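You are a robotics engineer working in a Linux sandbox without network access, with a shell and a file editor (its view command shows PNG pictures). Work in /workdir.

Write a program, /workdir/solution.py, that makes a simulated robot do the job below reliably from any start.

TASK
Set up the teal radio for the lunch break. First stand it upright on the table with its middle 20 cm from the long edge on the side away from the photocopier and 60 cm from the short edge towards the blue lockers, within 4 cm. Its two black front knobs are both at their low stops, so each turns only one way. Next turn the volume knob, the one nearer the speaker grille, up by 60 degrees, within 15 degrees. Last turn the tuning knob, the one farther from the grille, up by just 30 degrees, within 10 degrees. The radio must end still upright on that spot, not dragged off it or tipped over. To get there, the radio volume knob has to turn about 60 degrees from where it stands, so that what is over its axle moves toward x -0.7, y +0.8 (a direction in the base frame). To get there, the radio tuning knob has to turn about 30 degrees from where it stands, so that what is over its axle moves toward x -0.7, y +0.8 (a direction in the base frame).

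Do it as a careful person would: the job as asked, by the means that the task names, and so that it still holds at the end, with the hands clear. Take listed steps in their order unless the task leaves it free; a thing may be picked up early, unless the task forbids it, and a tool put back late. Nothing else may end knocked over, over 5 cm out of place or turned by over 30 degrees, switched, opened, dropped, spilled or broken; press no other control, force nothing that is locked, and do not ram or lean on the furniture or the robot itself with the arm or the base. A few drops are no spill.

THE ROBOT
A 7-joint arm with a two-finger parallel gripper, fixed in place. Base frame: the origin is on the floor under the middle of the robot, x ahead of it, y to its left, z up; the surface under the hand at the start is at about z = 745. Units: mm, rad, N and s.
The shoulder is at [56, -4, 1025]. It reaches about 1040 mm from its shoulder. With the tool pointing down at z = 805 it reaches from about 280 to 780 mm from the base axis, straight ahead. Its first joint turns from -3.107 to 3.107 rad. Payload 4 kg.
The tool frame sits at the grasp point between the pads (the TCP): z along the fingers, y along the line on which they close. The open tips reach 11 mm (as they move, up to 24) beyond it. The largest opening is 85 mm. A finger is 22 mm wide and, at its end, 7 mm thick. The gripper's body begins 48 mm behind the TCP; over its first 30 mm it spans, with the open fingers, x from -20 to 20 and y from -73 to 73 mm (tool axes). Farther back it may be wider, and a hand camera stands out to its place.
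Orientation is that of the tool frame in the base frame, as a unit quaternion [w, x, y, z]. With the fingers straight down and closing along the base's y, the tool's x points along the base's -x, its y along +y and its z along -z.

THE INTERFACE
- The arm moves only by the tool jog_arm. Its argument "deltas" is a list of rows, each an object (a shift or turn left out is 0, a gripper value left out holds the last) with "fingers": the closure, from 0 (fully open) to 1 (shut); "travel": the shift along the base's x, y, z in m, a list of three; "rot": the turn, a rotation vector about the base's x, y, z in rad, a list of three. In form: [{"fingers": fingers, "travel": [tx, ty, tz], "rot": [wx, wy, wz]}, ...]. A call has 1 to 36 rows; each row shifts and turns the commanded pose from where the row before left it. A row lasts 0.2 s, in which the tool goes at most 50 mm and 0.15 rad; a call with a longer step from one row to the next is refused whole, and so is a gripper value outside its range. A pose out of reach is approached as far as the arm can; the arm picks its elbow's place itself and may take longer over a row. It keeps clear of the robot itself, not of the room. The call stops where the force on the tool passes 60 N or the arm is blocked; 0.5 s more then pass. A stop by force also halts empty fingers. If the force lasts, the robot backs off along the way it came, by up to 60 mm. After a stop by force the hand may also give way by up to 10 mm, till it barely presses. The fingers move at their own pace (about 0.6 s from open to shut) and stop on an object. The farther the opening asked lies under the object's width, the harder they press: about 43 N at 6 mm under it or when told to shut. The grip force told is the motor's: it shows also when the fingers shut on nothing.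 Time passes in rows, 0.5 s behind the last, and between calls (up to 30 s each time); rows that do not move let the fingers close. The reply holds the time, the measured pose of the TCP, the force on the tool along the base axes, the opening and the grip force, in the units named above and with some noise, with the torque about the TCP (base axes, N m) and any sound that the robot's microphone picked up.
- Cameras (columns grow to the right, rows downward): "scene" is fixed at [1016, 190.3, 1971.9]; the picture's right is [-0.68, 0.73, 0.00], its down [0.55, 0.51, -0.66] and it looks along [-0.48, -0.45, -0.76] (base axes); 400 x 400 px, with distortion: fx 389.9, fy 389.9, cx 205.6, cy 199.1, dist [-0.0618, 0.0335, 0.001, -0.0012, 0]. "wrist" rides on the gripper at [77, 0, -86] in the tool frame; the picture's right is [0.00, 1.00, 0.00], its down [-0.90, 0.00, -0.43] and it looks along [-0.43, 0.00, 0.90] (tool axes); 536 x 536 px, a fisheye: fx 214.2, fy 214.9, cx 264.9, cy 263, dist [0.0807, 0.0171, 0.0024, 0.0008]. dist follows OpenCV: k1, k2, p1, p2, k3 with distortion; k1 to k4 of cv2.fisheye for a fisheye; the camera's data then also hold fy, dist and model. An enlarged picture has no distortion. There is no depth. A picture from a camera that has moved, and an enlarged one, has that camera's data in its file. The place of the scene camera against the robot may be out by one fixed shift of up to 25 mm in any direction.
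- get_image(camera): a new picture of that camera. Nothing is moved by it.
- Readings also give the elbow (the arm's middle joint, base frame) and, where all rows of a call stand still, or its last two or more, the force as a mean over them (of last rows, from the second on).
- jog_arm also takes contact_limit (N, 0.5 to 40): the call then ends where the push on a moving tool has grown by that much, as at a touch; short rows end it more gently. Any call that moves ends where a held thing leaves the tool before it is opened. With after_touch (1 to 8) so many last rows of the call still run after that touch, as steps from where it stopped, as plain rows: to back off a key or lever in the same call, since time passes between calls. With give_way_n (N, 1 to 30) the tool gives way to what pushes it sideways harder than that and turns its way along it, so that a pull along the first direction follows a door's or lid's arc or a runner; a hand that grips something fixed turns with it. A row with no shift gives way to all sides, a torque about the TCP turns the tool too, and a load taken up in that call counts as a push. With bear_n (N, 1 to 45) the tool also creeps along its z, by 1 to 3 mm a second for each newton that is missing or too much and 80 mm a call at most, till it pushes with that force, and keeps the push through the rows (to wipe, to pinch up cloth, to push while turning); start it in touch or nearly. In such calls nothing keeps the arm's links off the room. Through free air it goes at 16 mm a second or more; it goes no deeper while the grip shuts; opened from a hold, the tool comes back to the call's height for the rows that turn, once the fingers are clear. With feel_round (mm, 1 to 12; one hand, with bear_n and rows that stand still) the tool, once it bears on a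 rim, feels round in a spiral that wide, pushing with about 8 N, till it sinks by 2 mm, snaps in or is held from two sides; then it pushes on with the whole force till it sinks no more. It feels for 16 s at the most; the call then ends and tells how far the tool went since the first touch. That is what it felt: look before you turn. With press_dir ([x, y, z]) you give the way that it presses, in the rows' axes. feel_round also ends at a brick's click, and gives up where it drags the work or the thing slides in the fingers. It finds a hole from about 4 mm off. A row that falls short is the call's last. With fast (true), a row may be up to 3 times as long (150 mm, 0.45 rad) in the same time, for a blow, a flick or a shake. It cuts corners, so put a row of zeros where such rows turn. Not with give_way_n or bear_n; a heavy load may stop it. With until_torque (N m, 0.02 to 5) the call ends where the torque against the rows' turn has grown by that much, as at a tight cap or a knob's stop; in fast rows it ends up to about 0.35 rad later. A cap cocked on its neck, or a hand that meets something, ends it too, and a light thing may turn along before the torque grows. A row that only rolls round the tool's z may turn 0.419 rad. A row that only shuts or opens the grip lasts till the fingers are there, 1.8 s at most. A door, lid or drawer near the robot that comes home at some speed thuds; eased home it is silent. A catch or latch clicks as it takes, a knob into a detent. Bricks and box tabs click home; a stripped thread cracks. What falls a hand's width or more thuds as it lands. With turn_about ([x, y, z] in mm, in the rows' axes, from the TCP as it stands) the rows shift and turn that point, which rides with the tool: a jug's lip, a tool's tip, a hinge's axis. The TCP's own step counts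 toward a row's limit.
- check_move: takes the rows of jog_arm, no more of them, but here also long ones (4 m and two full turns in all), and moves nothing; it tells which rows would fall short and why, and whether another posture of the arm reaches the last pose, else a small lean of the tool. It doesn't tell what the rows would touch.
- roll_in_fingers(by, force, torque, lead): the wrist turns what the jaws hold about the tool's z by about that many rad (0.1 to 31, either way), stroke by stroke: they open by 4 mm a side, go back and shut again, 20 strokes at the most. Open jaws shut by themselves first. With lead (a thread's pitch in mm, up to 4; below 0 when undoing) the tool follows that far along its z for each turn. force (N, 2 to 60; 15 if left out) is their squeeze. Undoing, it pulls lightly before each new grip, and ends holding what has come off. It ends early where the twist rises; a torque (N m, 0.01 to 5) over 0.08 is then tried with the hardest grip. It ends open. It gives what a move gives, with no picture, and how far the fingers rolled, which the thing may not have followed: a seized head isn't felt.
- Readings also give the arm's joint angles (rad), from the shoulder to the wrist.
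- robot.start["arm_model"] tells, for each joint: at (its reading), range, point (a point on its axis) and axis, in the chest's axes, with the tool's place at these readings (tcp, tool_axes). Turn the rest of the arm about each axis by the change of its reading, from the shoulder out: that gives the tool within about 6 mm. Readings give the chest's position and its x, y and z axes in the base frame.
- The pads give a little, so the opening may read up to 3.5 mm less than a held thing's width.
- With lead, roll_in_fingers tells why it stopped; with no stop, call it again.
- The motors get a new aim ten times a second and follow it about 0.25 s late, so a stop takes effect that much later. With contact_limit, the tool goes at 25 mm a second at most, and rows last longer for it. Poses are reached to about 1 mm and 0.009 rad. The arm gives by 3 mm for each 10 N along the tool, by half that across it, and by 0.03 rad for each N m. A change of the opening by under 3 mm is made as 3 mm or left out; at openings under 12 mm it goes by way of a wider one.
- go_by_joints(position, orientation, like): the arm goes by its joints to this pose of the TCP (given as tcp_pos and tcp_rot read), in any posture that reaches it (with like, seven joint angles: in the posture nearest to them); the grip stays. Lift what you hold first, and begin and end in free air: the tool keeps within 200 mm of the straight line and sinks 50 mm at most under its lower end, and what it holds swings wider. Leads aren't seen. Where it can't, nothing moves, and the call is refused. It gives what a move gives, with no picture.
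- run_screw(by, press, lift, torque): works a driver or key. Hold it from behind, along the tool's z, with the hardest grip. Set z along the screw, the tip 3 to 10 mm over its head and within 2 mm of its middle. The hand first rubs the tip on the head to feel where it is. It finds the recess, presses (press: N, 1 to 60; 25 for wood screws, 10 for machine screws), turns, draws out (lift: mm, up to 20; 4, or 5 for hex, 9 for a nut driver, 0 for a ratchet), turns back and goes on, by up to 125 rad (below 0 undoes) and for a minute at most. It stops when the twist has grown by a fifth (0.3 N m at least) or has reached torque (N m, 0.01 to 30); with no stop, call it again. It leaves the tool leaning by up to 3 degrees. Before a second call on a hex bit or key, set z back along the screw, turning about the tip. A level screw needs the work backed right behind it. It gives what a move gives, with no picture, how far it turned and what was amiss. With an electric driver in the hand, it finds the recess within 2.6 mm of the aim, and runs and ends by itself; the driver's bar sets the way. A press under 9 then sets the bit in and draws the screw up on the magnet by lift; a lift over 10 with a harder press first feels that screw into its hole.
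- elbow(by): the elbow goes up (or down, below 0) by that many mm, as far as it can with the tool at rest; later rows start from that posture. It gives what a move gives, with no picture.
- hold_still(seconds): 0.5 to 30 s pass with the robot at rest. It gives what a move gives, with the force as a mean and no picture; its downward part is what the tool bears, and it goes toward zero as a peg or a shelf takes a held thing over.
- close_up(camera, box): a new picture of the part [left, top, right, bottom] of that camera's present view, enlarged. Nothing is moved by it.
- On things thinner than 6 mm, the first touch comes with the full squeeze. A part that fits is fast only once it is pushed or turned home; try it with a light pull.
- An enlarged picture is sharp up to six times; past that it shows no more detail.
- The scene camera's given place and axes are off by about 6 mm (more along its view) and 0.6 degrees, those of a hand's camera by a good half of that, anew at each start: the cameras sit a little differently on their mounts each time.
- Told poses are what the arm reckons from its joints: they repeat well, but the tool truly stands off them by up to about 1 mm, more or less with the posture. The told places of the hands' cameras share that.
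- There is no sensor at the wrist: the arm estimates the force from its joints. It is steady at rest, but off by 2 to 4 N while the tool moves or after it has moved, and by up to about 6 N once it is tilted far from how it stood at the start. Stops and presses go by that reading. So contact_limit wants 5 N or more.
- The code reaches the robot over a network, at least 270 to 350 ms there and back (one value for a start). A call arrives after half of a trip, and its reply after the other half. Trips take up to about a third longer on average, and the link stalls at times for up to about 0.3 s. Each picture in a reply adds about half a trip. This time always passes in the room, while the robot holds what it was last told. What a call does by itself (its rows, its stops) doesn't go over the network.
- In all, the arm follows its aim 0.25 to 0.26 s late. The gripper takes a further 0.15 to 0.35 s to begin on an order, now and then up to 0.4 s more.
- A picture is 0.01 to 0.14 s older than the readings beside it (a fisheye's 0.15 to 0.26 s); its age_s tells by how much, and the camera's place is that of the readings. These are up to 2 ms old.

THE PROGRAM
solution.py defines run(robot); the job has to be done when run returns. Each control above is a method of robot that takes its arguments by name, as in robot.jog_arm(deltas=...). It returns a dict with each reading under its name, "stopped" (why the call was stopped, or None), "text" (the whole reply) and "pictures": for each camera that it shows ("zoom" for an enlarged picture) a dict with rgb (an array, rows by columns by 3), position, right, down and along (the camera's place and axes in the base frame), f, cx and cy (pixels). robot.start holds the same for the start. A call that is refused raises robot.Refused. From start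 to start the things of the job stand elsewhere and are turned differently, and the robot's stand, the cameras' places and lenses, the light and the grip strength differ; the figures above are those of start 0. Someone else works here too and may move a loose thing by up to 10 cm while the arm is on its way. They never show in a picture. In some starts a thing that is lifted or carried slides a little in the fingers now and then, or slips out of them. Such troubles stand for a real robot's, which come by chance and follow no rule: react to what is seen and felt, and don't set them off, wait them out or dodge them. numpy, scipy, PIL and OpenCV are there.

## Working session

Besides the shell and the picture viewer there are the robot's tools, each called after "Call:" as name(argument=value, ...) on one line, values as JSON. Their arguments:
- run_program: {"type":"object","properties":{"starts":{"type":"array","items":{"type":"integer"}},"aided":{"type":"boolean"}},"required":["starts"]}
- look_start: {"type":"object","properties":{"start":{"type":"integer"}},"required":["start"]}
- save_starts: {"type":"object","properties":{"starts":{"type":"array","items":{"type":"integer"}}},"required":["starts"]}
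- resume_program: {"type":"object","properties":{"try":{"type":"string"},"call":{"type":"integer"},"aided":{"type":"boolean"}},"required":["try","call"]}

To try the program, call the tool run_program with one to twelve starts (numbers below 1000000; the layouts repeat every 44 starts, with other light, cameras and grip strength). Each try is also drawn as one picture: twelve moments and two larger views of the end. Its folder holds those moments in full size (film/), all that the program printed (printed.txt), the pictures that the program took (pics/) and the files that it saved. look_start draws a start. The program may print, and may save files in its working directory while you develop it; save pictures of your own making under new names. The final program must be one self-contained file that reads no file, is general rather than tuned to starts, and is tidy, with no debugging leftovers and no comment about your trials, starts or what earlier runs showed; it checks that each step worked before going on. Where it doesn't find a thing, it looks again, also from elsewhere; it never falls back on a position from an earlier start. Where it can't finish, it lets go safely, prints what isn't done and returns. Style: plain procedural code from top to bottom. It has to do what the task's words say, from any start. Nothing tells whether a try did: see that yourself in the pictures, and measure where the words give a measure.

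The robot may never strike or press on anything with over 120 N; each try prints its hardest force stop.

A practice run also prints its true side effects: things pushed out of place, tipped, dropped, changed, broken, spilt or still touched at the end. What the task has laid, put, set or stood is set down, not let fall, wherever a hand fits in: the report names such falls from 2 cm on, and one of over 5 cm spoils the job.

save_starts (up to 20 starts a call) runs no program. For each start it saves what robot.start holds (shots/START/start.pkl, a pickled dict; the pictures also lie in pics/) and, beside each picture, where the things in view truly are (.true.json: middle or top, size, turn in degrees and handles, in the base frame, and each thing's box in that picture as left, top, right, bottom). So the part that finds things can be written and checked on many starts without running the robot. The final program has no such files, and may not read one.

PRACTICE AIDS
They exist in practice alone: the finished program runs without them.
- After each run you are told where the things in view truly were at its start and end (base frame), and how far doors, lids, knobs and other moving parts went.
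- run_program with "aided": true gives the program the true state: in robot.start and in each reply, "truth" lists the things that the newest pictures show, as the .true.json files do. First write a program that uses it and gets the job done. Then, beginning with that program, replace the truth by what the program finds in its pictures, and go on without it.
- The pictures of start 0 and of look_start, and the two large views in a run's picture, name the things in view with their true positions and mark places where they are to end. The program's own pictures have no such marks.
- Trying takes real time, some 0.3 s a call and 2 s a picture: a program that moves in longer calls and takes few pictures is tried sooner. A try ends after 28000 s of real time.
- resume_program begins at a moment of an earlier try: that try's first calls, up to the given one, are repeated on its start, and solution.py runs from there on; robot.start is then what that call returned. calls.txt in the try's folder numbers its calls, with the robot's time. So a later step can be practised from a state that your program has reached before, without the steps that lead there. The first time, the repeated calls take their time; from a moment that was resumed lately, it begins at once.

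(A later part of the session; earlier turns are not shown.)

Call:
run_program(starts=[223,224,225,226,227,228,229,230,231,232,233,234])

```text
start 223: the program ran to its end; ended at 92 s after 60 calls; force stops 0; side effects: none; picture: runs/026_start223/film.png
truly, at the start (base frame, mm): radio middle [373.0, -391.0, 841.0], turned -126.0 degrees; lunch table top [200.0, -650.0, 745.0], turned -90.0 degrees; radio volume knob middle [301.0, -403.0, 801.0], turned to 0.0 degrees (shut 0.0, open 270.0); radio tuning knob middle [273.0, -441.0, 801.0], turned to 0.0 degrees (shut 0.0, open 270.0); empty lime can middle [600.0, -370.0, 806.0], turned -90.0 degrees; pepper mill middle [280.0, -680.0, 835.0], turned -90.0 degrees; salt shaker middle [200.0, -670.0, 789.0], turned -90.0 degrees; sugar pourer middle [100.0, -690.0, 812.0], turned -90.0 degrees
truly, at the end (base frame, mm): radio middle [203.0, -450.0, 841.0], turned -91.0 degrees; lunch table top [200.0, -650.0, 745.0], turned -90.0 degrees; radio volume knob middle [151.0, -501.0, 801.0], turned to 61.4 degrees (shut 0.0, open 270.0); radio tuning knob middle [150.0, -548.0, 801.0], turned to 31.4 degrees (shut 0.0, open 270.0); pepper mill middle [280.0, -680.0, 835.0], turned -90.0 degrees; salt shaker middle [200.0, -670.0, 789.0], turned -90.0 degrees; sugar pourer middle [100.0, -690.0, 812.0], turned -90.0 degrees
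truly, parts that move: radio volume knob turns from 0 (shut) to 270 (open) degrees: 0 at the start, 0 to 61.4 on the way, 61.4 at the end; radio tuning knob turns from 0 (shut) to 270 (open) degrees: 0 at the start, 0 to 31.4 on the way, 31.4 at the end; label maker t key slides from 0 (shut) to 2 (open) mm: -0 at the start, -0 to -0 on the way, -0 at the end; label maker y key slides from 0 (shut) to 2 (open) mm: -0 at the start, -0 to -0 on the way, -0 at the end; label maker r key slides from 0 (shut) to 2 (open) mm: -0 at the start, -0 to -0 on the way, -0 at the end; label maker u key slides from 0 (shut) to 2 (open) mm: -0 at the start, -0 to -0 on the way, -0 at the end; label maker e key slides from 0 (shut) to 2 (open) mm: -0 at the start, -0 to -0 on the way, -0 at the end; label maker i key slides from 0 (shut) to 2 (open) mm: -0 at the start, -0 to -0 on the way, -0 at the end
The radio stands on its spot, with both knobs turned up.

start 224: the program ran to its end; ended at 111 s after 62 calls; force stops 0; side effects: none; picture: runs/026_start224/film.png
truly, at the start (base frame, mm): radio middle [274.0, -530.0, 841.0], turned 176.0 degrees; radio volume knob middle [226.0, -475.0, 801.0], turned to 0.0 degrees (shut 0.0, open 270.0); radio tuning knob middle [179.0, -472.0, 801.0], turned to 0.0 degrees (shut 0.0, open 270.0); sugar pourer middle [100.0, -640.0, 812.0], turned -90.0 degrees; salt shaker middle [200.0, -620.0, 789.0], turned -90.0 degrees; pepper mill middle [280.0, -630.0, 835.0], turned -90.0 degrees; empty cherry can middle [-220.0, -300.0, 806.0], turned -40.0 degrees; label maker middle [-263.0, -465.0, 776.0], turned -90.0 degrees
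truly, at the end (base frame, mm): radio middle [197.0, -394.0, 841.0], turned -90.0 degrees; lunch table top [200.0, -600.0, 745.0], turned -90.0 degrees; radio volume knob middle [146.0, -447.0, 801.0], turned to 59.5 degrees (shut 0.0, open 270.0); radio tuning knob middle [147.0, -493.0, 801.0], turned to 29.7 degrees (shut 0.0, open 270.0); pepper mill middle [280.0, -630.0, 835.0], turned -90.0 degrees; salt shaker middle [200.0, -620.0, 789.0], turned -90.0 degrees; sugar pourer middle [100.0, -640.0, 812.0], turned -90.0 degrees
truly, parts that move: radio volume knob turns from 0 (shut) to 270 (open) degrees: 0 at the start, 0 to 59.5 on the way, 59.5 at the end; radio tuning knob turns from 0 (shut) to 270 (open) degrees: 0 at the start, 0 to 29.8 on the way, 29.7 at the end; label maker f key slides from 0 (shut) to 2 (open) mm: -0 at the start, -0 to -0 on the way, -0 at the end; label maker g key slides from 0 (shut) to 2 (open) mm: -0 at the start, -0 to -0 on the way, -0 at the end; label maker h key slides from 0 (shut) to 2 (open) mm: -0 at the start, -0 to -0 on the way, -0 at the end; label maker j key slides from 0 (shut) to 2 (open) mm: -0 at the start, -0 to -0 on the way, -0 at the end; label maker k key slides from 0 (shut) to 2 (open) mm: -0 at the start, -0 to -0 on the way, -0 at the end; label maker l key slides from 0 (shut) to 2 (open) mm: -0 at the start, -0 to -0 on the way, -0 at the end
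The radio stands on its spot, with both knobs turned up.

start 225: the program ran to its end; ended at 102 s after 64 calls; force stops 0; side effects: none; picture: runs/026_start225/film.png
truly, at the start (base frame, mm): radio middle [157.0, -371.0, 841.0], turned 74.0 degrees; radio volume knob middle [221.0, -335.0, 801.0], turned to 0.0 degrees (shut 0.0, open 270.0); radio tuning knob middle [234.0, -290.0, 801.0], turned to 0.0 degrees (shut 0.0, open 270.0); empty lime can middle [500.0, -370.0, 806.0], turned -90.0 degrees; paper cup middle [570.0, -550.0, 790.0], turned -90.0 degrees
truly, at the end (base frame, mm): radio middle [98.0, -456.0, 841.0], turned -90.0 degrees; lunch table top [100.0, -650.0, 745.0], turned -90.0 degrees; radio volume knob middle [46.0, -508.0, 801.0], turned to 60.9 degrees (shut 0.0, open 270.0); radio tuning knob middle [46.0, -555.0, 801.0], turned to 30.6 degrees (shut 0.0, open 270.0); pepper mill middle [180.0, -680.0, 835.0], turned -90.0 degrees; salt shaker middle [100.0, -670.0, 789.0], turned -90.0 degrees; sugar pourer middle [0.0, -690.0, 812.0], turned -90.0 degrees
truly, parts that move: radio volume knob turns from 0 (shut) to 270 (open) degrees: 0 at the start, 0 to 60.9 on the way, 60.9 at the end; radio tuning knob turns from 0 (shut) to 270 (open) degrees: 0 at the start, 0 to 30.6 on the way, 30.6 at the end; label maker h key slides from 0 (shut) to 2 (open) mm: -0 at the start, -0 to -0 on the way, -0 at the end; label maker j key slides from 0 (shut) to 2 (open) mm: -0 at the start, -0 to -0 on the way, -0 at the end; label maker k key slides from 0 (shut) to 2 (open) mm: -0 at the start, -0 to -0 on the way, -0 at the end; label maker l key slides from 0 (shut) to 2 (open) mm: -0 at the start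, -0 to -0 on the way, -0 at the end; label maker v key slides from 0 (shut) to 2 (open) mm: -0 at the start, -0 to -0 on the way, -0 at the end; label maker b key slides from 0 (shut) to 2 (open) mm: -0 at the start, -0 to -0 on the way, -0 at the end
The radio stands on its spot, with both knobs turned up.

start 226: the program ran to its end; ended at 95 s after 60 calls; force stops 0; side effects: none; picture: runs/026_start226/film.png
truly, at the start (base frame, mm): radio middle [203.0, -489.0, 841.0], turned -62.0 degrees; lunch table top [150.0, -650.0, 745.0], turned -90.0 degrees; radio volume knob middle [182.0, -559.0, 801.0], turned to 0.0 degrees (shut 0.0, open 270.0); radio tuning knob middle [204.0, -601.0, 801.0], turned to 0.0 degrees (shut 0.0, open 270.0); empty cherry can middle [-270.0, -350.0, 806.0], turned -40.0 degrees; label maker q key middle [-298.0, -425.0, 774.0], slid to -0.0 (shut 0.0, open 2.0); label maker w key middle [-298.0, -445.0, 774.0], slid to -0.0 (shut 0.0, open 2.0); label maker e key middle [-298.0, -465.0, 774.0], slid to -0.0 (shut 0.0, open 2.0); label maker r key middle [-298.0, -485.0, 774.0], slid to -0.0 (shut 0.0, open 2.0); label maker t key middle [-298.0, -505.0, 774.0], slid to -0.0 (shut 0.0, open 2.0); label maker a key middle [-318.0, -435.0, 774.0], slid to -0.0 (shut 0.0, open 2.0); label maker s key middle [-318.0, -455.0, 774.0], slid to -0.0 (shut 0.0, open 2.0); label maker d key middle [-318.0, -475.0, 774.0], slid to -0.0 (shut 0.0, open 2.0); label maker y key middle [-298.0, -525.0, 774.0], slid to -0.0 (shut 0.0, open 2.0); label maker middle [-312.0, -515.0, 776.0], turned -90.0 degrees; label maker f key middle [-318.0, -495.0, 774.0], slid to -0.0 (shut 0.0, open 2.0)
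truly, at the end (base frame, mm): radio middle [151.0, -457.0, 841.0], turned -90.0 degrees; lunch table top [150.0, -650.0, 745.0], turned -90.0 degrees; radio volume knob middle [100.0, -509.0, 801.0], turned to 59.3 degrees (shut 0.0, open 270.0); radio tuning knob middle [100.0, -556.0, 801.0], turned to 30.4 degrees (shut 0.0, open 270.0); pepper mill middle [230.0, -680.0, 835.0], turned -90.0 degrees; salt shaker middle [150.0, -670.0, 789.0], turned -90.0 degrees; sugar pourer middle [50.0, -690.0, 812.0], turned -90.0 degrees
truly, parts that move: radio volume knob turns from 0 (shut) to 270 (open) degrees: 0 at the start, 0 to 59.3 on the way, 59.3 at the end; radio tuning knob turns from 0 (shut) to 270 (open) degrees: 0 at the start, 0 to 30.6 on the way, 30.4 at the end; label maker q key slides from 0 (shut) to 2 (open) mm: -0 at the start, -0 to -0 on the way, -0 at the end; label maker w key slides from 0 (shut) to 2 (open) mm: -0 at the start, -0 to -0 on the way, -0 at the end; label maker e key slides from 0 (shut) to 2 (open) mm: -0 at the start, -0 to -0 on the way, -0 at the end; label maker r key slides from 0 (shut) to 2 (open) mm: -0 at the start, -0 to -0 on the way, -0 at the end; label maker t key slides from 0 (shut) to 2 (open) mm: -0 at the start, -0 to -0 on the way, -0 at the end; label maker a key slides from 0 (shut) to 2 (open) mm: -0 at the start, -0 to -0 on the way, -0 at the end
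The radio stands on its spot, with both knobs turned up.

start 227: the program ran to its end; ended at 123 s after 73 calls; force stops 0; side effects: none; picture: runs/026_start227/film.png
truly, at the start (base frame, mm): radio middle [242.0, -476.0, 841.0], turned 178.0 degrees; radio volume knob middle [192.0, -423.0, 801.0], turned to 0.0 degrees (shut 0.0, open 270.0); radio tuning knob middle [146.0, -421.0, 801.0], turned to 0.0 degrees (shut 0.0, open 270.0); empty lime can middle [600.0, -370.0, 806.0], turned -90.0 degrees; paper cup middle [670.0, -550.0, 790.0], turned -90.0 degrees
truly, at the end (base frame, mm): radio middle [193.0, -458.0, 841.0], turned -89.0 degrees; lunch table top [200.0, -650.0, 745.0], turned -90.0 degrees; radio volume knob middle [142.0, -511.0, 801.0], turned to 59.6 degrees (shut 0.0, open 270.0); radio tuning knob middle [143.0, -558.0, 801.0], turned to 29.9 degrees (shut 0.0, open 270.0); pepper mill middle [280.0, -680.0, 835.0], turned -90.0 degrees; salt shaker middle [200.0, -670.0, 789.0], turned -90.0 degrees; sugar pourer middle [100.0, -690.0, 812.0], turned -90.0 degrees
truly, parts that move: radio volume knob turns from 0 (shut) to 270 (open) degrees: 0 at the start, 0 to 59.6 on the way, 59.6 at the end; radio tuning knob turns from 0 (shut) to 270 (open) degrees: 0 at the start, 0 to 29.9 on the way, 29.9 at the end; label maker g key slides from 0 (shut) to 2 (open) mm: -0 at the start, -0 to -0 on the way, -0 at the end; label maker h key slides from 0 (shut) to 2 (open) mm: -0 at the start, -0 to -0 on the way, -0 at the end; label maker f key slides from 0 (shut) to 2 (open) mm: -0 at the start, -0 to -0 on the way, -0 at the end; label maker j key slides from 0 (shut) to 2 (open) mm: -0 at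 the start, -0 to -0 on the way, -0 at the end; label maker k key slides from 0 (shut) to 2 (open) mm: -0 at the start, -0 to -0 on the way, -0 at the end; label maker l key slides from 0 (shut) to 2 (open) mm: -0 at the start, -0 to -0 on the way, -0 at the end
The radio stands on its spot, with both knobs turned up.

start 228: the program ran to its end; ended at 100 s after 61 calls; force stops 0; side effects: none; picture: runs/026_start228/film.png
truly, at the start (base frame, mm): radio middle [206.0, -400.0, 841.0], turned 13.0 degrees; lunch table top [150.0, -700.0, 745.0], turned -90.0 degrees; radio volume knob middle [268.0, -439.0, 801.0], turned to 0.0 degrees (shut 0.0, open 270.0); radio tuning knob middle [314.0, -429.0, 801.0], turned to 0.0 degrees (shut 0.0, open 270.0); empty lime can middle [550.0, -420.0, 806.0], turned -90.0 degrees
truly, at the end (base frame, mm): radio middle [147.0, -505.0, 841.0], turned -90.0 degrees; lunch table top [150.0, -700.0, 745.0], turned -90.0 degrees; radio volume knob middle [96.0, -558.0, 801.0], turned to 59.6 degrees (shut 0.0, open 270.0); radio tuning knob middle [96.0, -604.0, 801.0], turned to 29.8 degrees (shut 0.0, open 270.0); pepper mill middle [230.0, -730.0, 835.0], turned -90.0 degrees; salt shaker middle [150.0, -720.0, 789.0], turned -90.0 degrees; sugar pourer middle [50.0, -740.0, 812.0], turned -90.0 degrees
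truly, parts that move: radio volume knob turns from 0 (shut) to 270 (open) degrees: 0 at the start, 0 to 59.6 on the way, 59.6 at the end; radio tuning knob turns from 0 (shut) to 270 (open) degrees: 0 at the start, 0 to 29.9 on the way, 29.8 at the end; label maker g key slides from 0 (shut) to 2 (open) mm: -0 at the start, -0 to -0 on the way, -0 at the end; label maker f key slides from 0 (shut) to 2 (open) mm: -0 at the start, -0 to -0 on the way, -0 at the end; label maker h key slides from 0 (shut) to 2 (open) mm: -0 at the start, -0 to -0 on the way, -0 at the end; label maker d key slides from 0 (shut) to 2 (open) mm: -0 at the start, -0 to -0 on the way, -0 at the end; label maker j key slides from 0 (shut) to 2 (open) mm: -0 at the start, -0 to -0 on the way, -0 at the end; label maker k key slides from 0 (shut) to 2 (open) mm: -0 at the start, -0 to -0 on the way, -0 at the end
The radio stands on its spot, with both knobs turned up.

start 229: the program ran to its end; ended at 99 s after 63 calls; force stops 0; side effects: none; picture: runs/026_start229/film.png
truly, at the start (base frame, mm): radio middle [215.0, -475.0, 841.0], turned 50.0 degrees; lunch table top [150.0, -700.0, 745.0], turned -90.0 degrees; radio volume knob middle [288.0, -468.0, 801.0], turned to 0.0 degrees (shut 0.0, open 270.0); radio tuning knob middle [318.0, -432.0, 801.0], turned to 0.0 degrees (shut 0.0, open 270.0); empty lime can middle [550.0, -420.0, 806.0], turned -90.0 degrees; pepper mill middle [230.0, -730.0, 835.0], turned -90.0 degrees; salt shaker middle [150.0, -720.0, 789.0], turned -90.0 degrees
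truly, at the end (base frame, mm): radio middle [149.0, -501.0, 841.0], turned -91.0 degrees; lunch table top [150.0, -700.0, 745.0], turned -90.0 degrees; radio volume knob middle [96.0, -552.0, 801.0], turned to 59.6 degrees (shut 0.0, open 270.0); radio tuning knob middle [95.0, -598.0, 801.0], turned to 29.6 degrees (shut 0.0, open 270.0); pepper mill middle [230.0, -730.0, 835.0], turned -90.0 degrees; salt shaker middle [150.0, -720.0, 789.0], turned -90.0 degrees; sugar pourer middle [50.0, -740.0, 812.0], turned -90.0 degrees
truly, parts that move: radio volume knob turns from 0 (shut) to 270 (open) degrees: 0 at the start, 0 to 60 on the way, 59.6 at the end; radio tuning knob turns from 0 (shut) to 270 (open) degrees: 0 at the start, 0 to 29.6 on the way, 29.6 at the end; label maker t key slides from 0 (shut) to 2 (open) mm: -0 at the start, -0 to -0 on the way, -0 at the end; label maker y key slides from 0 (shut) to 2 (open) mm: -0 at the start, -0 to -0 on the way, -0 at the end; label maker r key slides from 0 (shut) to 2 (open) mm: -0 at the start, -0 to -0 on the way, -0 at the end; label maker u key slides from 0 (shut) to 2 (open) mm: -0 at the start, -0 to -0 on the way, -0 at the end; label maker e key slides from 0 (shut) to 2 (open) mm: -0 at the start, -0 to -0 on the way, -0 at the end; label maker i key slides from 0 (shut) to 2 (open) mm: -0 at the start, -0 to -0 on the way, -0 at the end
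The radio stands on its spot, with both knobs turned up.

start 230: the program ran to its end; ended at 102 s after 63 calls; force stops 0; side effects: none; picture: runs/026_start230/film.png
truly, at the start (base frame, mm): radio middle [316.0, -383.0, 841.0], turned 114.0 degrees; lunch table top [200.0, -650.0, 745.0], turned -90.0 degrees; radio volume knob middle [341.0, -314.0, 801.0], turned to 0.0 degrees (shut 0.0, open 270.0); radio tuning knob middle [322.0, -272.0, 801.0], turned to 0.0 degrees (shut 0.0, open 270.0); pepper mill middle [280.0, -680.0, 835.0], turned -90.0 degrees; salt shaker middle [200.0, -670.0, 789.0], turned -90.0 degrees; sugar pourer middle [100.0, -690.0, 812.0], turned -90.0 degrees; empty lime can middle [600.0, -370.0, 806.0], turned -90.0 degrees
truly, at the end (base frame, mm): radio middle [199.0, -447.0, 841.0], turned -91.0 degrees; lunch table top [200.0, -650.0, 745.0], turned -90.0 degrees; radio volume knob middle [146.0, -498.0, 801.0], turned to 60.7 degrees (shut 0.0, open 270.0); radio tuning knob middle [146.0, -545.0, 801.0], turned to 31.3 degrees (shut 0.0, open 270.0); pepper mill middle [280.0, -680.0, 835.0], turned -90.0 degrees; salt shaker middle [200.0, -670.0, 789.0], turned -90.0 degrees; sugar pourer middle [100.0, -690.0, 812.0], turned -90.0 degrees
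truly, parts that move: radio volume knob turns from 0 (shut) to 270 (open) degrees: 0 at the start, 0 to 60.8 on the way, 60.7 at the end; radio tuning knob turns from 0 (shut) to 270 (open) degrees: 0 at the start, 0 to 31.3 on the way, 31.3 at the end; label maker h key slides from 0 (shut) to 2 (open) mm: -0 at the start, -0 to -0 on the way, -0 at the end; label maker j key slides from 0 (shut) to 2 (open) mm: -0 at the start, -0 to -0 on the way, -0 at the end; label maker k key slides from 0 (shut) to 2 (open) mm: -0 at the start, -0 to -0 on the way, -0 at the end; label maker l key slides from 0 (shut) to 2 (open) mm: -0 at the start, -0 to -0 on the way, -0 at the end; label maker v key slides from 0 (shut) to 2 (open) mm: -0 at the start, -0 to -0 on the way, -0 at the end; label maker c key slides from 0 (shut) to 2 (open) mm: -0 at the start, -0 to -0 on the way, -0 at the end
The radio stands on its spot, with both knobs turned up.

start 231: the program ran to its end; ended at 91 s after 59 calls; force stops 0; side effects: none; picture: runs/026_start231/film.png
truly, at the start (base frame, mm): radio middle [365.0, -412.0, 841.0], turned -109.0 degrees; radio volume knob middle [300.0, -444.0, 801.0], turned to 0.0 degrees (shut 0.0, open 270.0); radio tuning knob middle [284.0, -488.0, 801.0], turned to 0.0 degrees (shut 0.0, open 270.0); empty cherry can middle [-270.0, -350.0, 806.0], turned -40.0 degrees; label maker w key middle [-298.0, -445.0, 774.0], slid to -0.0 (shut 0.0, open 2.0); label maker q key middle [-298.0, -425.0, 774.0], slid to -0.0 (shut 0.0, open 2.0); label maker e key middle [-298.0, -465.0, 774.0], slid to -0.0 (shut 0.0, open 2.0); label maker r key middle [-298.0, -485.0, 774.0], slid to -0.0 (shut 0.0, open 2.0); label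 maker t key middle [-298.0, -505.0, 774.0], slid to -0.0 (shut 0.0, open 2.0); label maker y key middle [-298.0, -525.0, 774.0], slid to -0.0 (shut 0.0, open 2.0); label maker a key middle [-318.0, -435.0, 774.0], slid to -0.0 (shut 0.0, open 2.0); label maker s key middle [-318.0, -455.0, 774.0], slid to -0.0 (shut 0.0, open 2.0); label maker d key middle [-318.0, -475.0, 774.0], slid to -0.0 (shut 0.0, open 2.0); label maker middle [-313.0, -515.0, 776.0], turned -90.0 degrees; label maker u key middle [-298.0, -545.0, 774.0], slid to -0.0 (shut 0.0, open 2.0); label maker f key middle [-318.0, -495.0, 774.0], slid to -0.0 (shut 0.0, open 2.0)
truly, at the end (base frame, mm): radio middle [149.0, -450.0, 841.0], turned -91.0 degrees; lunch table top [150.0, -650.0, 745.0], turned -90.0 degrees; radio volume knob middle [96.0, -501.0, 801.0], turned to 60.1 degrees (shut 0.0, open 270.0); radio tuning knob middle [96.0, -548.0, 801.0], turned to 30.3 degrees (shut 0.0, open 270.0); pepper mill middle [230.0, -680.0, 835.0], turned -90.0 degrees; salt shaker middle [150.0, -670.0, 789.0], turned -90.0 degrees; sugar pourer middle [50.0, -690.0, 812.0], turned -90.0 degrees
truly, parts that move: radio volume knob turns from 0 (shut) to 270 (open) degrees: 0 at the start, 0 to 60.1 on the way, 60.1 at the end; radio tuning knob turns from 0 (shut) to 270 (open) degrees: 0 at the start, 0 to 30.3 on the way, 30.3 at the end; label maker w key slides from 0 (shut) to 2 (open) mm: -0 at the start, -0 to -0 on the way, -0 at the end; label maker q key slides from 0 (shut) to 2 (open) mm: -0 at the start, -0 to -0 on the way, -0 at the end; label maker e key slides from 0 (shut) to 2 (open) mm: -0 at the start, -0 to -0 on the way, -0 at the end; label maker r key slides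 from 0 (shut) to 2 (open) mm: -0 at the start, -0 to -0 on the way, -0 at the end; label maker t key slides from 0 (shut) to 2 (open) mm: -0 at the start, -0 to -0 on the way, -0 at the end; label maker y key slides from 0 (shut) to 2 (open) mm: -0 at the start, -0 to -0 on the way, -0 at the end
The radio stands on its spot, with both knobs turned up.

start 232: the program ran to its end; ended at 92 s after 60 calls; force stops 0; side effects: none; picture: runs/026_start232/film.png
truly, at the start (base frame, mm): radio middle [288.0, -331.0, 841.0], turned -141.0 degrees; lunch table top [200.0, -650.0, 745.0], turned -90.0 degrees; radio volume knob middle [216.0, -324.0, 801.0], turned to 0.0 degrees (shut 0.0, open 270.0); radio tuning knob middle [179.0, -353.0, 801.0], turned to 0.0 degrees (shut 0.0, open 270.0); empty cherry can middle [-220.0, -350.0, 806.0], turned -40.0 degrees; label maker w key middle [-248.0, -445.0, 774.0], slid to -0.0 (shut 0.0, open 2.0); label maker e key middle [-248.0, -465.0, 774.0], slid to -0.0 (shut 0.0, open 2.0); label maker q key middle [-248.0, -425.0, 774.0], slid to -0.0 (shut 0.0, open 2.0); label maker r key middle [-248.0, -485.0, 774.0], slid to -0.0 (shut 0.0, open 2.0); label maker t key middle [-248.0, -505.0, 774.0], slid to -0.0 (shut 0.0, open 2.0); label maker y key middle [-248.0, -525.0, 774.0], slid to -0.0 (shut 0.0, open 2.0); label maker s key middle [-268.0, -455.0, 774.0], slid to -0.0 (shut 0.0, open 2.0); label maker a key middle [-268.0, -435.0, 774.0], slid to -0.0 (shut 0.0, open 2.0); label maker d key middle [-268.0, -475.0, 774.0], slid to -0.0 (shut 0.0, open 2.0); label maker middle [-263.0, -515.0, 776.0], turned -90.0 degrees; label maker u key middle [-248.0, -545.0, 774.0], slid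 to -0.0 (shut 0.0, open 2.0)
truly, at the end (base frame, mm): radio middle [190.0, -456.0, 841.0], turned -90.0 degrees; lunch table top [200.0, -650.0, 745.0], turned -90.0 degrees; radio volume knob middle [139.0, -508.0, 801.0], turned to 59.7 degrees (shut 0.0, open 270.0); radio tuning knob middle [139.0, -555.0, 801.0], turned to 29.9 degrees (shut 0.0, open 270.0); pepper mill middle [280.0, -680.0, 835.0], turned -90.0 degrees; salt shaker middle [200.0, -670.0, 789.0], turned -90.0 degrees; sugar pourer middle [100.0, -690.0, 812.0], turned -90.0 degrees
truly, parts that move: radio volume knob turns from 0 (shut) to 270 (open) degrees: 0 at the start, 0 to 59.7 on the way, 59.7 at the end; radio tuning knob turns from 0 (shut) to 270 (open) degrees: 0 at the start, 0 to 29.9 on the way, 29.9 at the end; label maker w key slides from 0 (shut) to 2 (open) mm: -0 at the start, -0 to -0 on the way, -0 at the end; label maker e key slides from 0 (shut) to 2 (open) mm: -0 at the start, -0 to -0 on the way, -0 at the end; label maker q key slides from 0 (shut) to 2 (open) mm: -0 at the start, -0 to -0 on the way, -0 at the end; label maker r key slides from 0 (shut) to 2 (open) mm: -0 at the start, -0 to -0 on the way, -0 at the end; label maker t key slides from 0 (shut) to 2 (open) mm: -0 at the start, -0 to -0 on the way, -0 at the end; label maker y key slides from 0 (shut) to 2 (open) mm: -0 at the start, -0 to -0 on the way, -0 at the end
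The radio stands on its spot, with both knobs turned up.

start 233: the program ran to its end; ended at 105 s after 63 calls; force stops 0; side effects: none; picture: runs/026_start233/film.png
truly, at the start (base frame, mm): radio middle [302.0, -353.0, 841.0], turned -132.0 degrees; lunch table top [150.0, -650.0, 745.0], turned -90.0 degrees; radio volume knob middle [229.0, -357.0, 801.0], turned to 0.0 degrees (shut 0.0, open 270.0); radio tuning knob middle [197.0, -391.0, 801.0], turned to 0.0 degrees (shut 0.0, open 270.0); empty cherry can middle [-270.0, -350.0, 806.0], turned -40.0 degrees; sugar pourer middle [50.0, -690.0, 812.0], turned -90.0 degrees; label maker e key middle [-298.0, -465.0, 774.0], slid to -0.0 (shut 0.0, open 2.0); label maker w key middle [-298.0, -445.0, 774.0], slid to -0.0 (shut 0.0, open 2.0); label maker r key middle [-298.0, -485.0, 774.0], slid to -0.0 (shut 0.0, open 2.0); label maker q key middle [-298.0, -425.0, 774.0], slid to -0.0 (shut 0.0, open 2.0); label maker t key middle [-298.0, -505.0, 774.0], slid to -0.0 (shut 0.0, open 2.0); label maker y key middle [-298.0, -525.0, 774.0], slid to -0.0 (shut 0.0, open 2.0); label maker middle [-313.0, -515.0, 776.0], turned -90.0 degrees; label maker u key middle [-298.0, -545.0, 774.0], slid to -0.0 (shut 0.0, open 2.0); label maker s key middle [-318.0, -455.0, 774.0], slid to -0.0 (shut 0.0, open 2.0); label maker d key middle [-318.0, -475.0, 774.0], slid to -0.0 (shut 0.0, open 2.0)
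truly, at the end (base frame, mm): radio middle [154.0, -455.0, 841.0], turned -90.0 degrees; lunch table top [150.0, -650.0, 745.0], turned -90.0 degrees; radio volume knob middle [103.0, -507.0, 801.0], turned to 60.1 degrees (shut 0.0, open 270.0); radio tuning knob middle [103.0, -554.0, 801.0], turned to 29.6 degrees (shut 0.0, open 270.0); pepper mill middle [230.0, -680.0, 835.0], turned -90.0 degrees; salt shaker middle [150.0, -670.0, 789.0], turned -90.0 degrees; sugar pourer middle [50.0, -690.0, 812.0], turned -90.0 degrees
truly, parts that move: radio volume knob turns from 0 (shut) to 270 (open) degrees: 0 at the start, 0 to 60.1 on the way, 60.1 at the end; radio tuning knob turns from 0 (shut) to 270 (open) degrees: 0 at the start, 0 to 29.6 on the way, 29.6 at the end; label maker e key slides from 0 (shut) to 2 (open) mm: -0 at the start, -0 to -0 on the way, -0 at the end; label maker w key slides from 0 (shut) to 2 (open) mm: -0 at the start, -0 to -0 on the way, -0 at the end; label maker r key slides from 0 (shut) to 2 (open) mm: -0 at the start, -0 to -0 on the way, -0 at the end; label maker q key slides from 0 (shut) to 2 (open) mm: -0 at the start, -0 to -0 on the way, -0 at the end; label maker t key slides from 0 (shut) to 2 (open) mm: -0 at the start, -0 to -0 on the way, -0 at the end; label maker y key slides from 0 (shut) to 2 (open) mm: -0 at the start, -0 to -0 on the way, -0 at the end
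The radio stands on its spot, with both knobs turned up.

start 234: the program ran to its end; ended at 101 s after 63 calls; force stops 0; side effects: none; picture: runs/026_start234/film.png
truly, at the start (base frame, mm): radio middle [241.0, -392.0, 841.0], turned 147.0 degrees; lunch table top [100.0, -700.0, 745.0], turned -90.0 degrees; radio volume knob middle [226.0, -321.0, 801.0], turned to 0.0 degrees (shut 0.0, open 270.0); radio tuning knob middle [187.0, -295.0, 801.0], turned to 0.0 degrees (shut 0.0, open 270.0); empty lime can middle [500.0, -420.0, 806.0], turned -90.0 degrees; pepper mill middle [180.0, -730.0, 835.0], turned -90.0 degrees; salt shaker middle [100.0, -720.0, 789.0], turned -90.0 degrees
truly, at the end (base frame, mm): radio middle [97.0, -498.0, 841.0], turned -91.0 degrees; lunch table top [100.0, -700.0, 745.0], turned -90.0 degrees; radio volume knob middle [44.0, -549.0, 801.0], turned to 59.8 degrees (shut 0.0, open 270.0); radio tuning knob middle [44.0, -596.0, 801.0], turned to 29.8 degrees (shut 0.0, open 270.0); pepper mill middle [180.0, -730.0, 835.0], turned -90.0 degrees; salt shaker middle [100.0, -720.0, 789.0], turned -90.0 degrees; sugar pourer middle [0.0, -740.0, 812.0], turned -90.0 degrees
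truly, parts that move: radio volume knob turns from 0 (shut) to 270 (open) degrees: 0 at the start, 0 to 59.8 on the way, 59.8 at the end; radio tuning knob turns from 0 (shut) to 270 (open) degrees: 0 at the start, 0 to 29.8 on the way, 29.8 at the end; label maker g key slides from 0 (shut) to 2 (open) mm: -0 at the start, -0 to -0 on the way, -0 at the end; label maker f key slides from 0 (shut) to 2 (open) mm: -0 at the start, -0 to -0 on the way, -0 at the end; label maker h key slides from 0 (shut) to 2 (open) mm: -0 at the start, -0 to -0 on the way, -0 at the end; label maker j key slides from 0 (shut) to 2 (open) mm: -0 at the start, -0 to -0 on the way, -0 at the end; label maker k key slides from 0 (shut) to 2 (open) mm: -0 at the start, -0 to -0 on the way, -0 at the end; label maker l key slides from 0 (shut) to 2 (open) mm: -0 at the start, -0 to -0 on the way, -0 at the end
The radio stands on its spot, with both knobs turned up.
```

```bash
cd /workdir; cut -c1-200 runs/026_start227/calls.txt | head -50; grep -l "left the tool" runs/026_*/calls.txt
```

```text
1 1.1 s jog_arm
2 5.4 s jog_arm
3 5.8 s get_image
4 8.6 s jog_arm
5 9.0 s get_image
6 11.1 s jog_arm
7 11.4 s get_image
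8 16.6 s jog_arm
9 17.0 s get_image
10 18.6 s jog_arm
11 19.0 s get_image
12 21.0 s jog_arm
13 23.8 s jog_arm
14 24.2 s get_image
15 26.7 s jog_arm
16 28.3 s jog_arm
17 30.1 s jog_arm
18 31.7 s jog_arm
19 33.5 s jog_arm
20 34.6 s jog_arm
21 34.9 s get_image
22 36.6 s jog_arm
23 37.0 s get_image
24 39.0 s jog_arm
25 41.7 s jog_arm
26 42.0 s get_image
27 44.5 s jog_arm
28 46.2 s jog_arm
29 48.6 s jog_arm
30 51.2 s jog_arm
31 53.1 s jog_arm
32 55.2 s jog_arm
33 56.9 s jog_arm
34 58.6 s jog_arm
35 60.2 s jog_arm
36 67.0 s jog_arm
37 67.3 s get_image
38 71.6 s jog_arm
39 72.0 s get_image
40 75.5 s jog_arm
41 75.8 s get_image
42 76.4 s close_up
43 78.3 s jog_arm
44 78.6 s get_image
45 79.2 s close_up
46 81.8 s jog_arm
47 83.2 s jog_arm
48 86.9 s jog_arm
49 88.3 s jog_arm
50 90.0 s jog_arm
```

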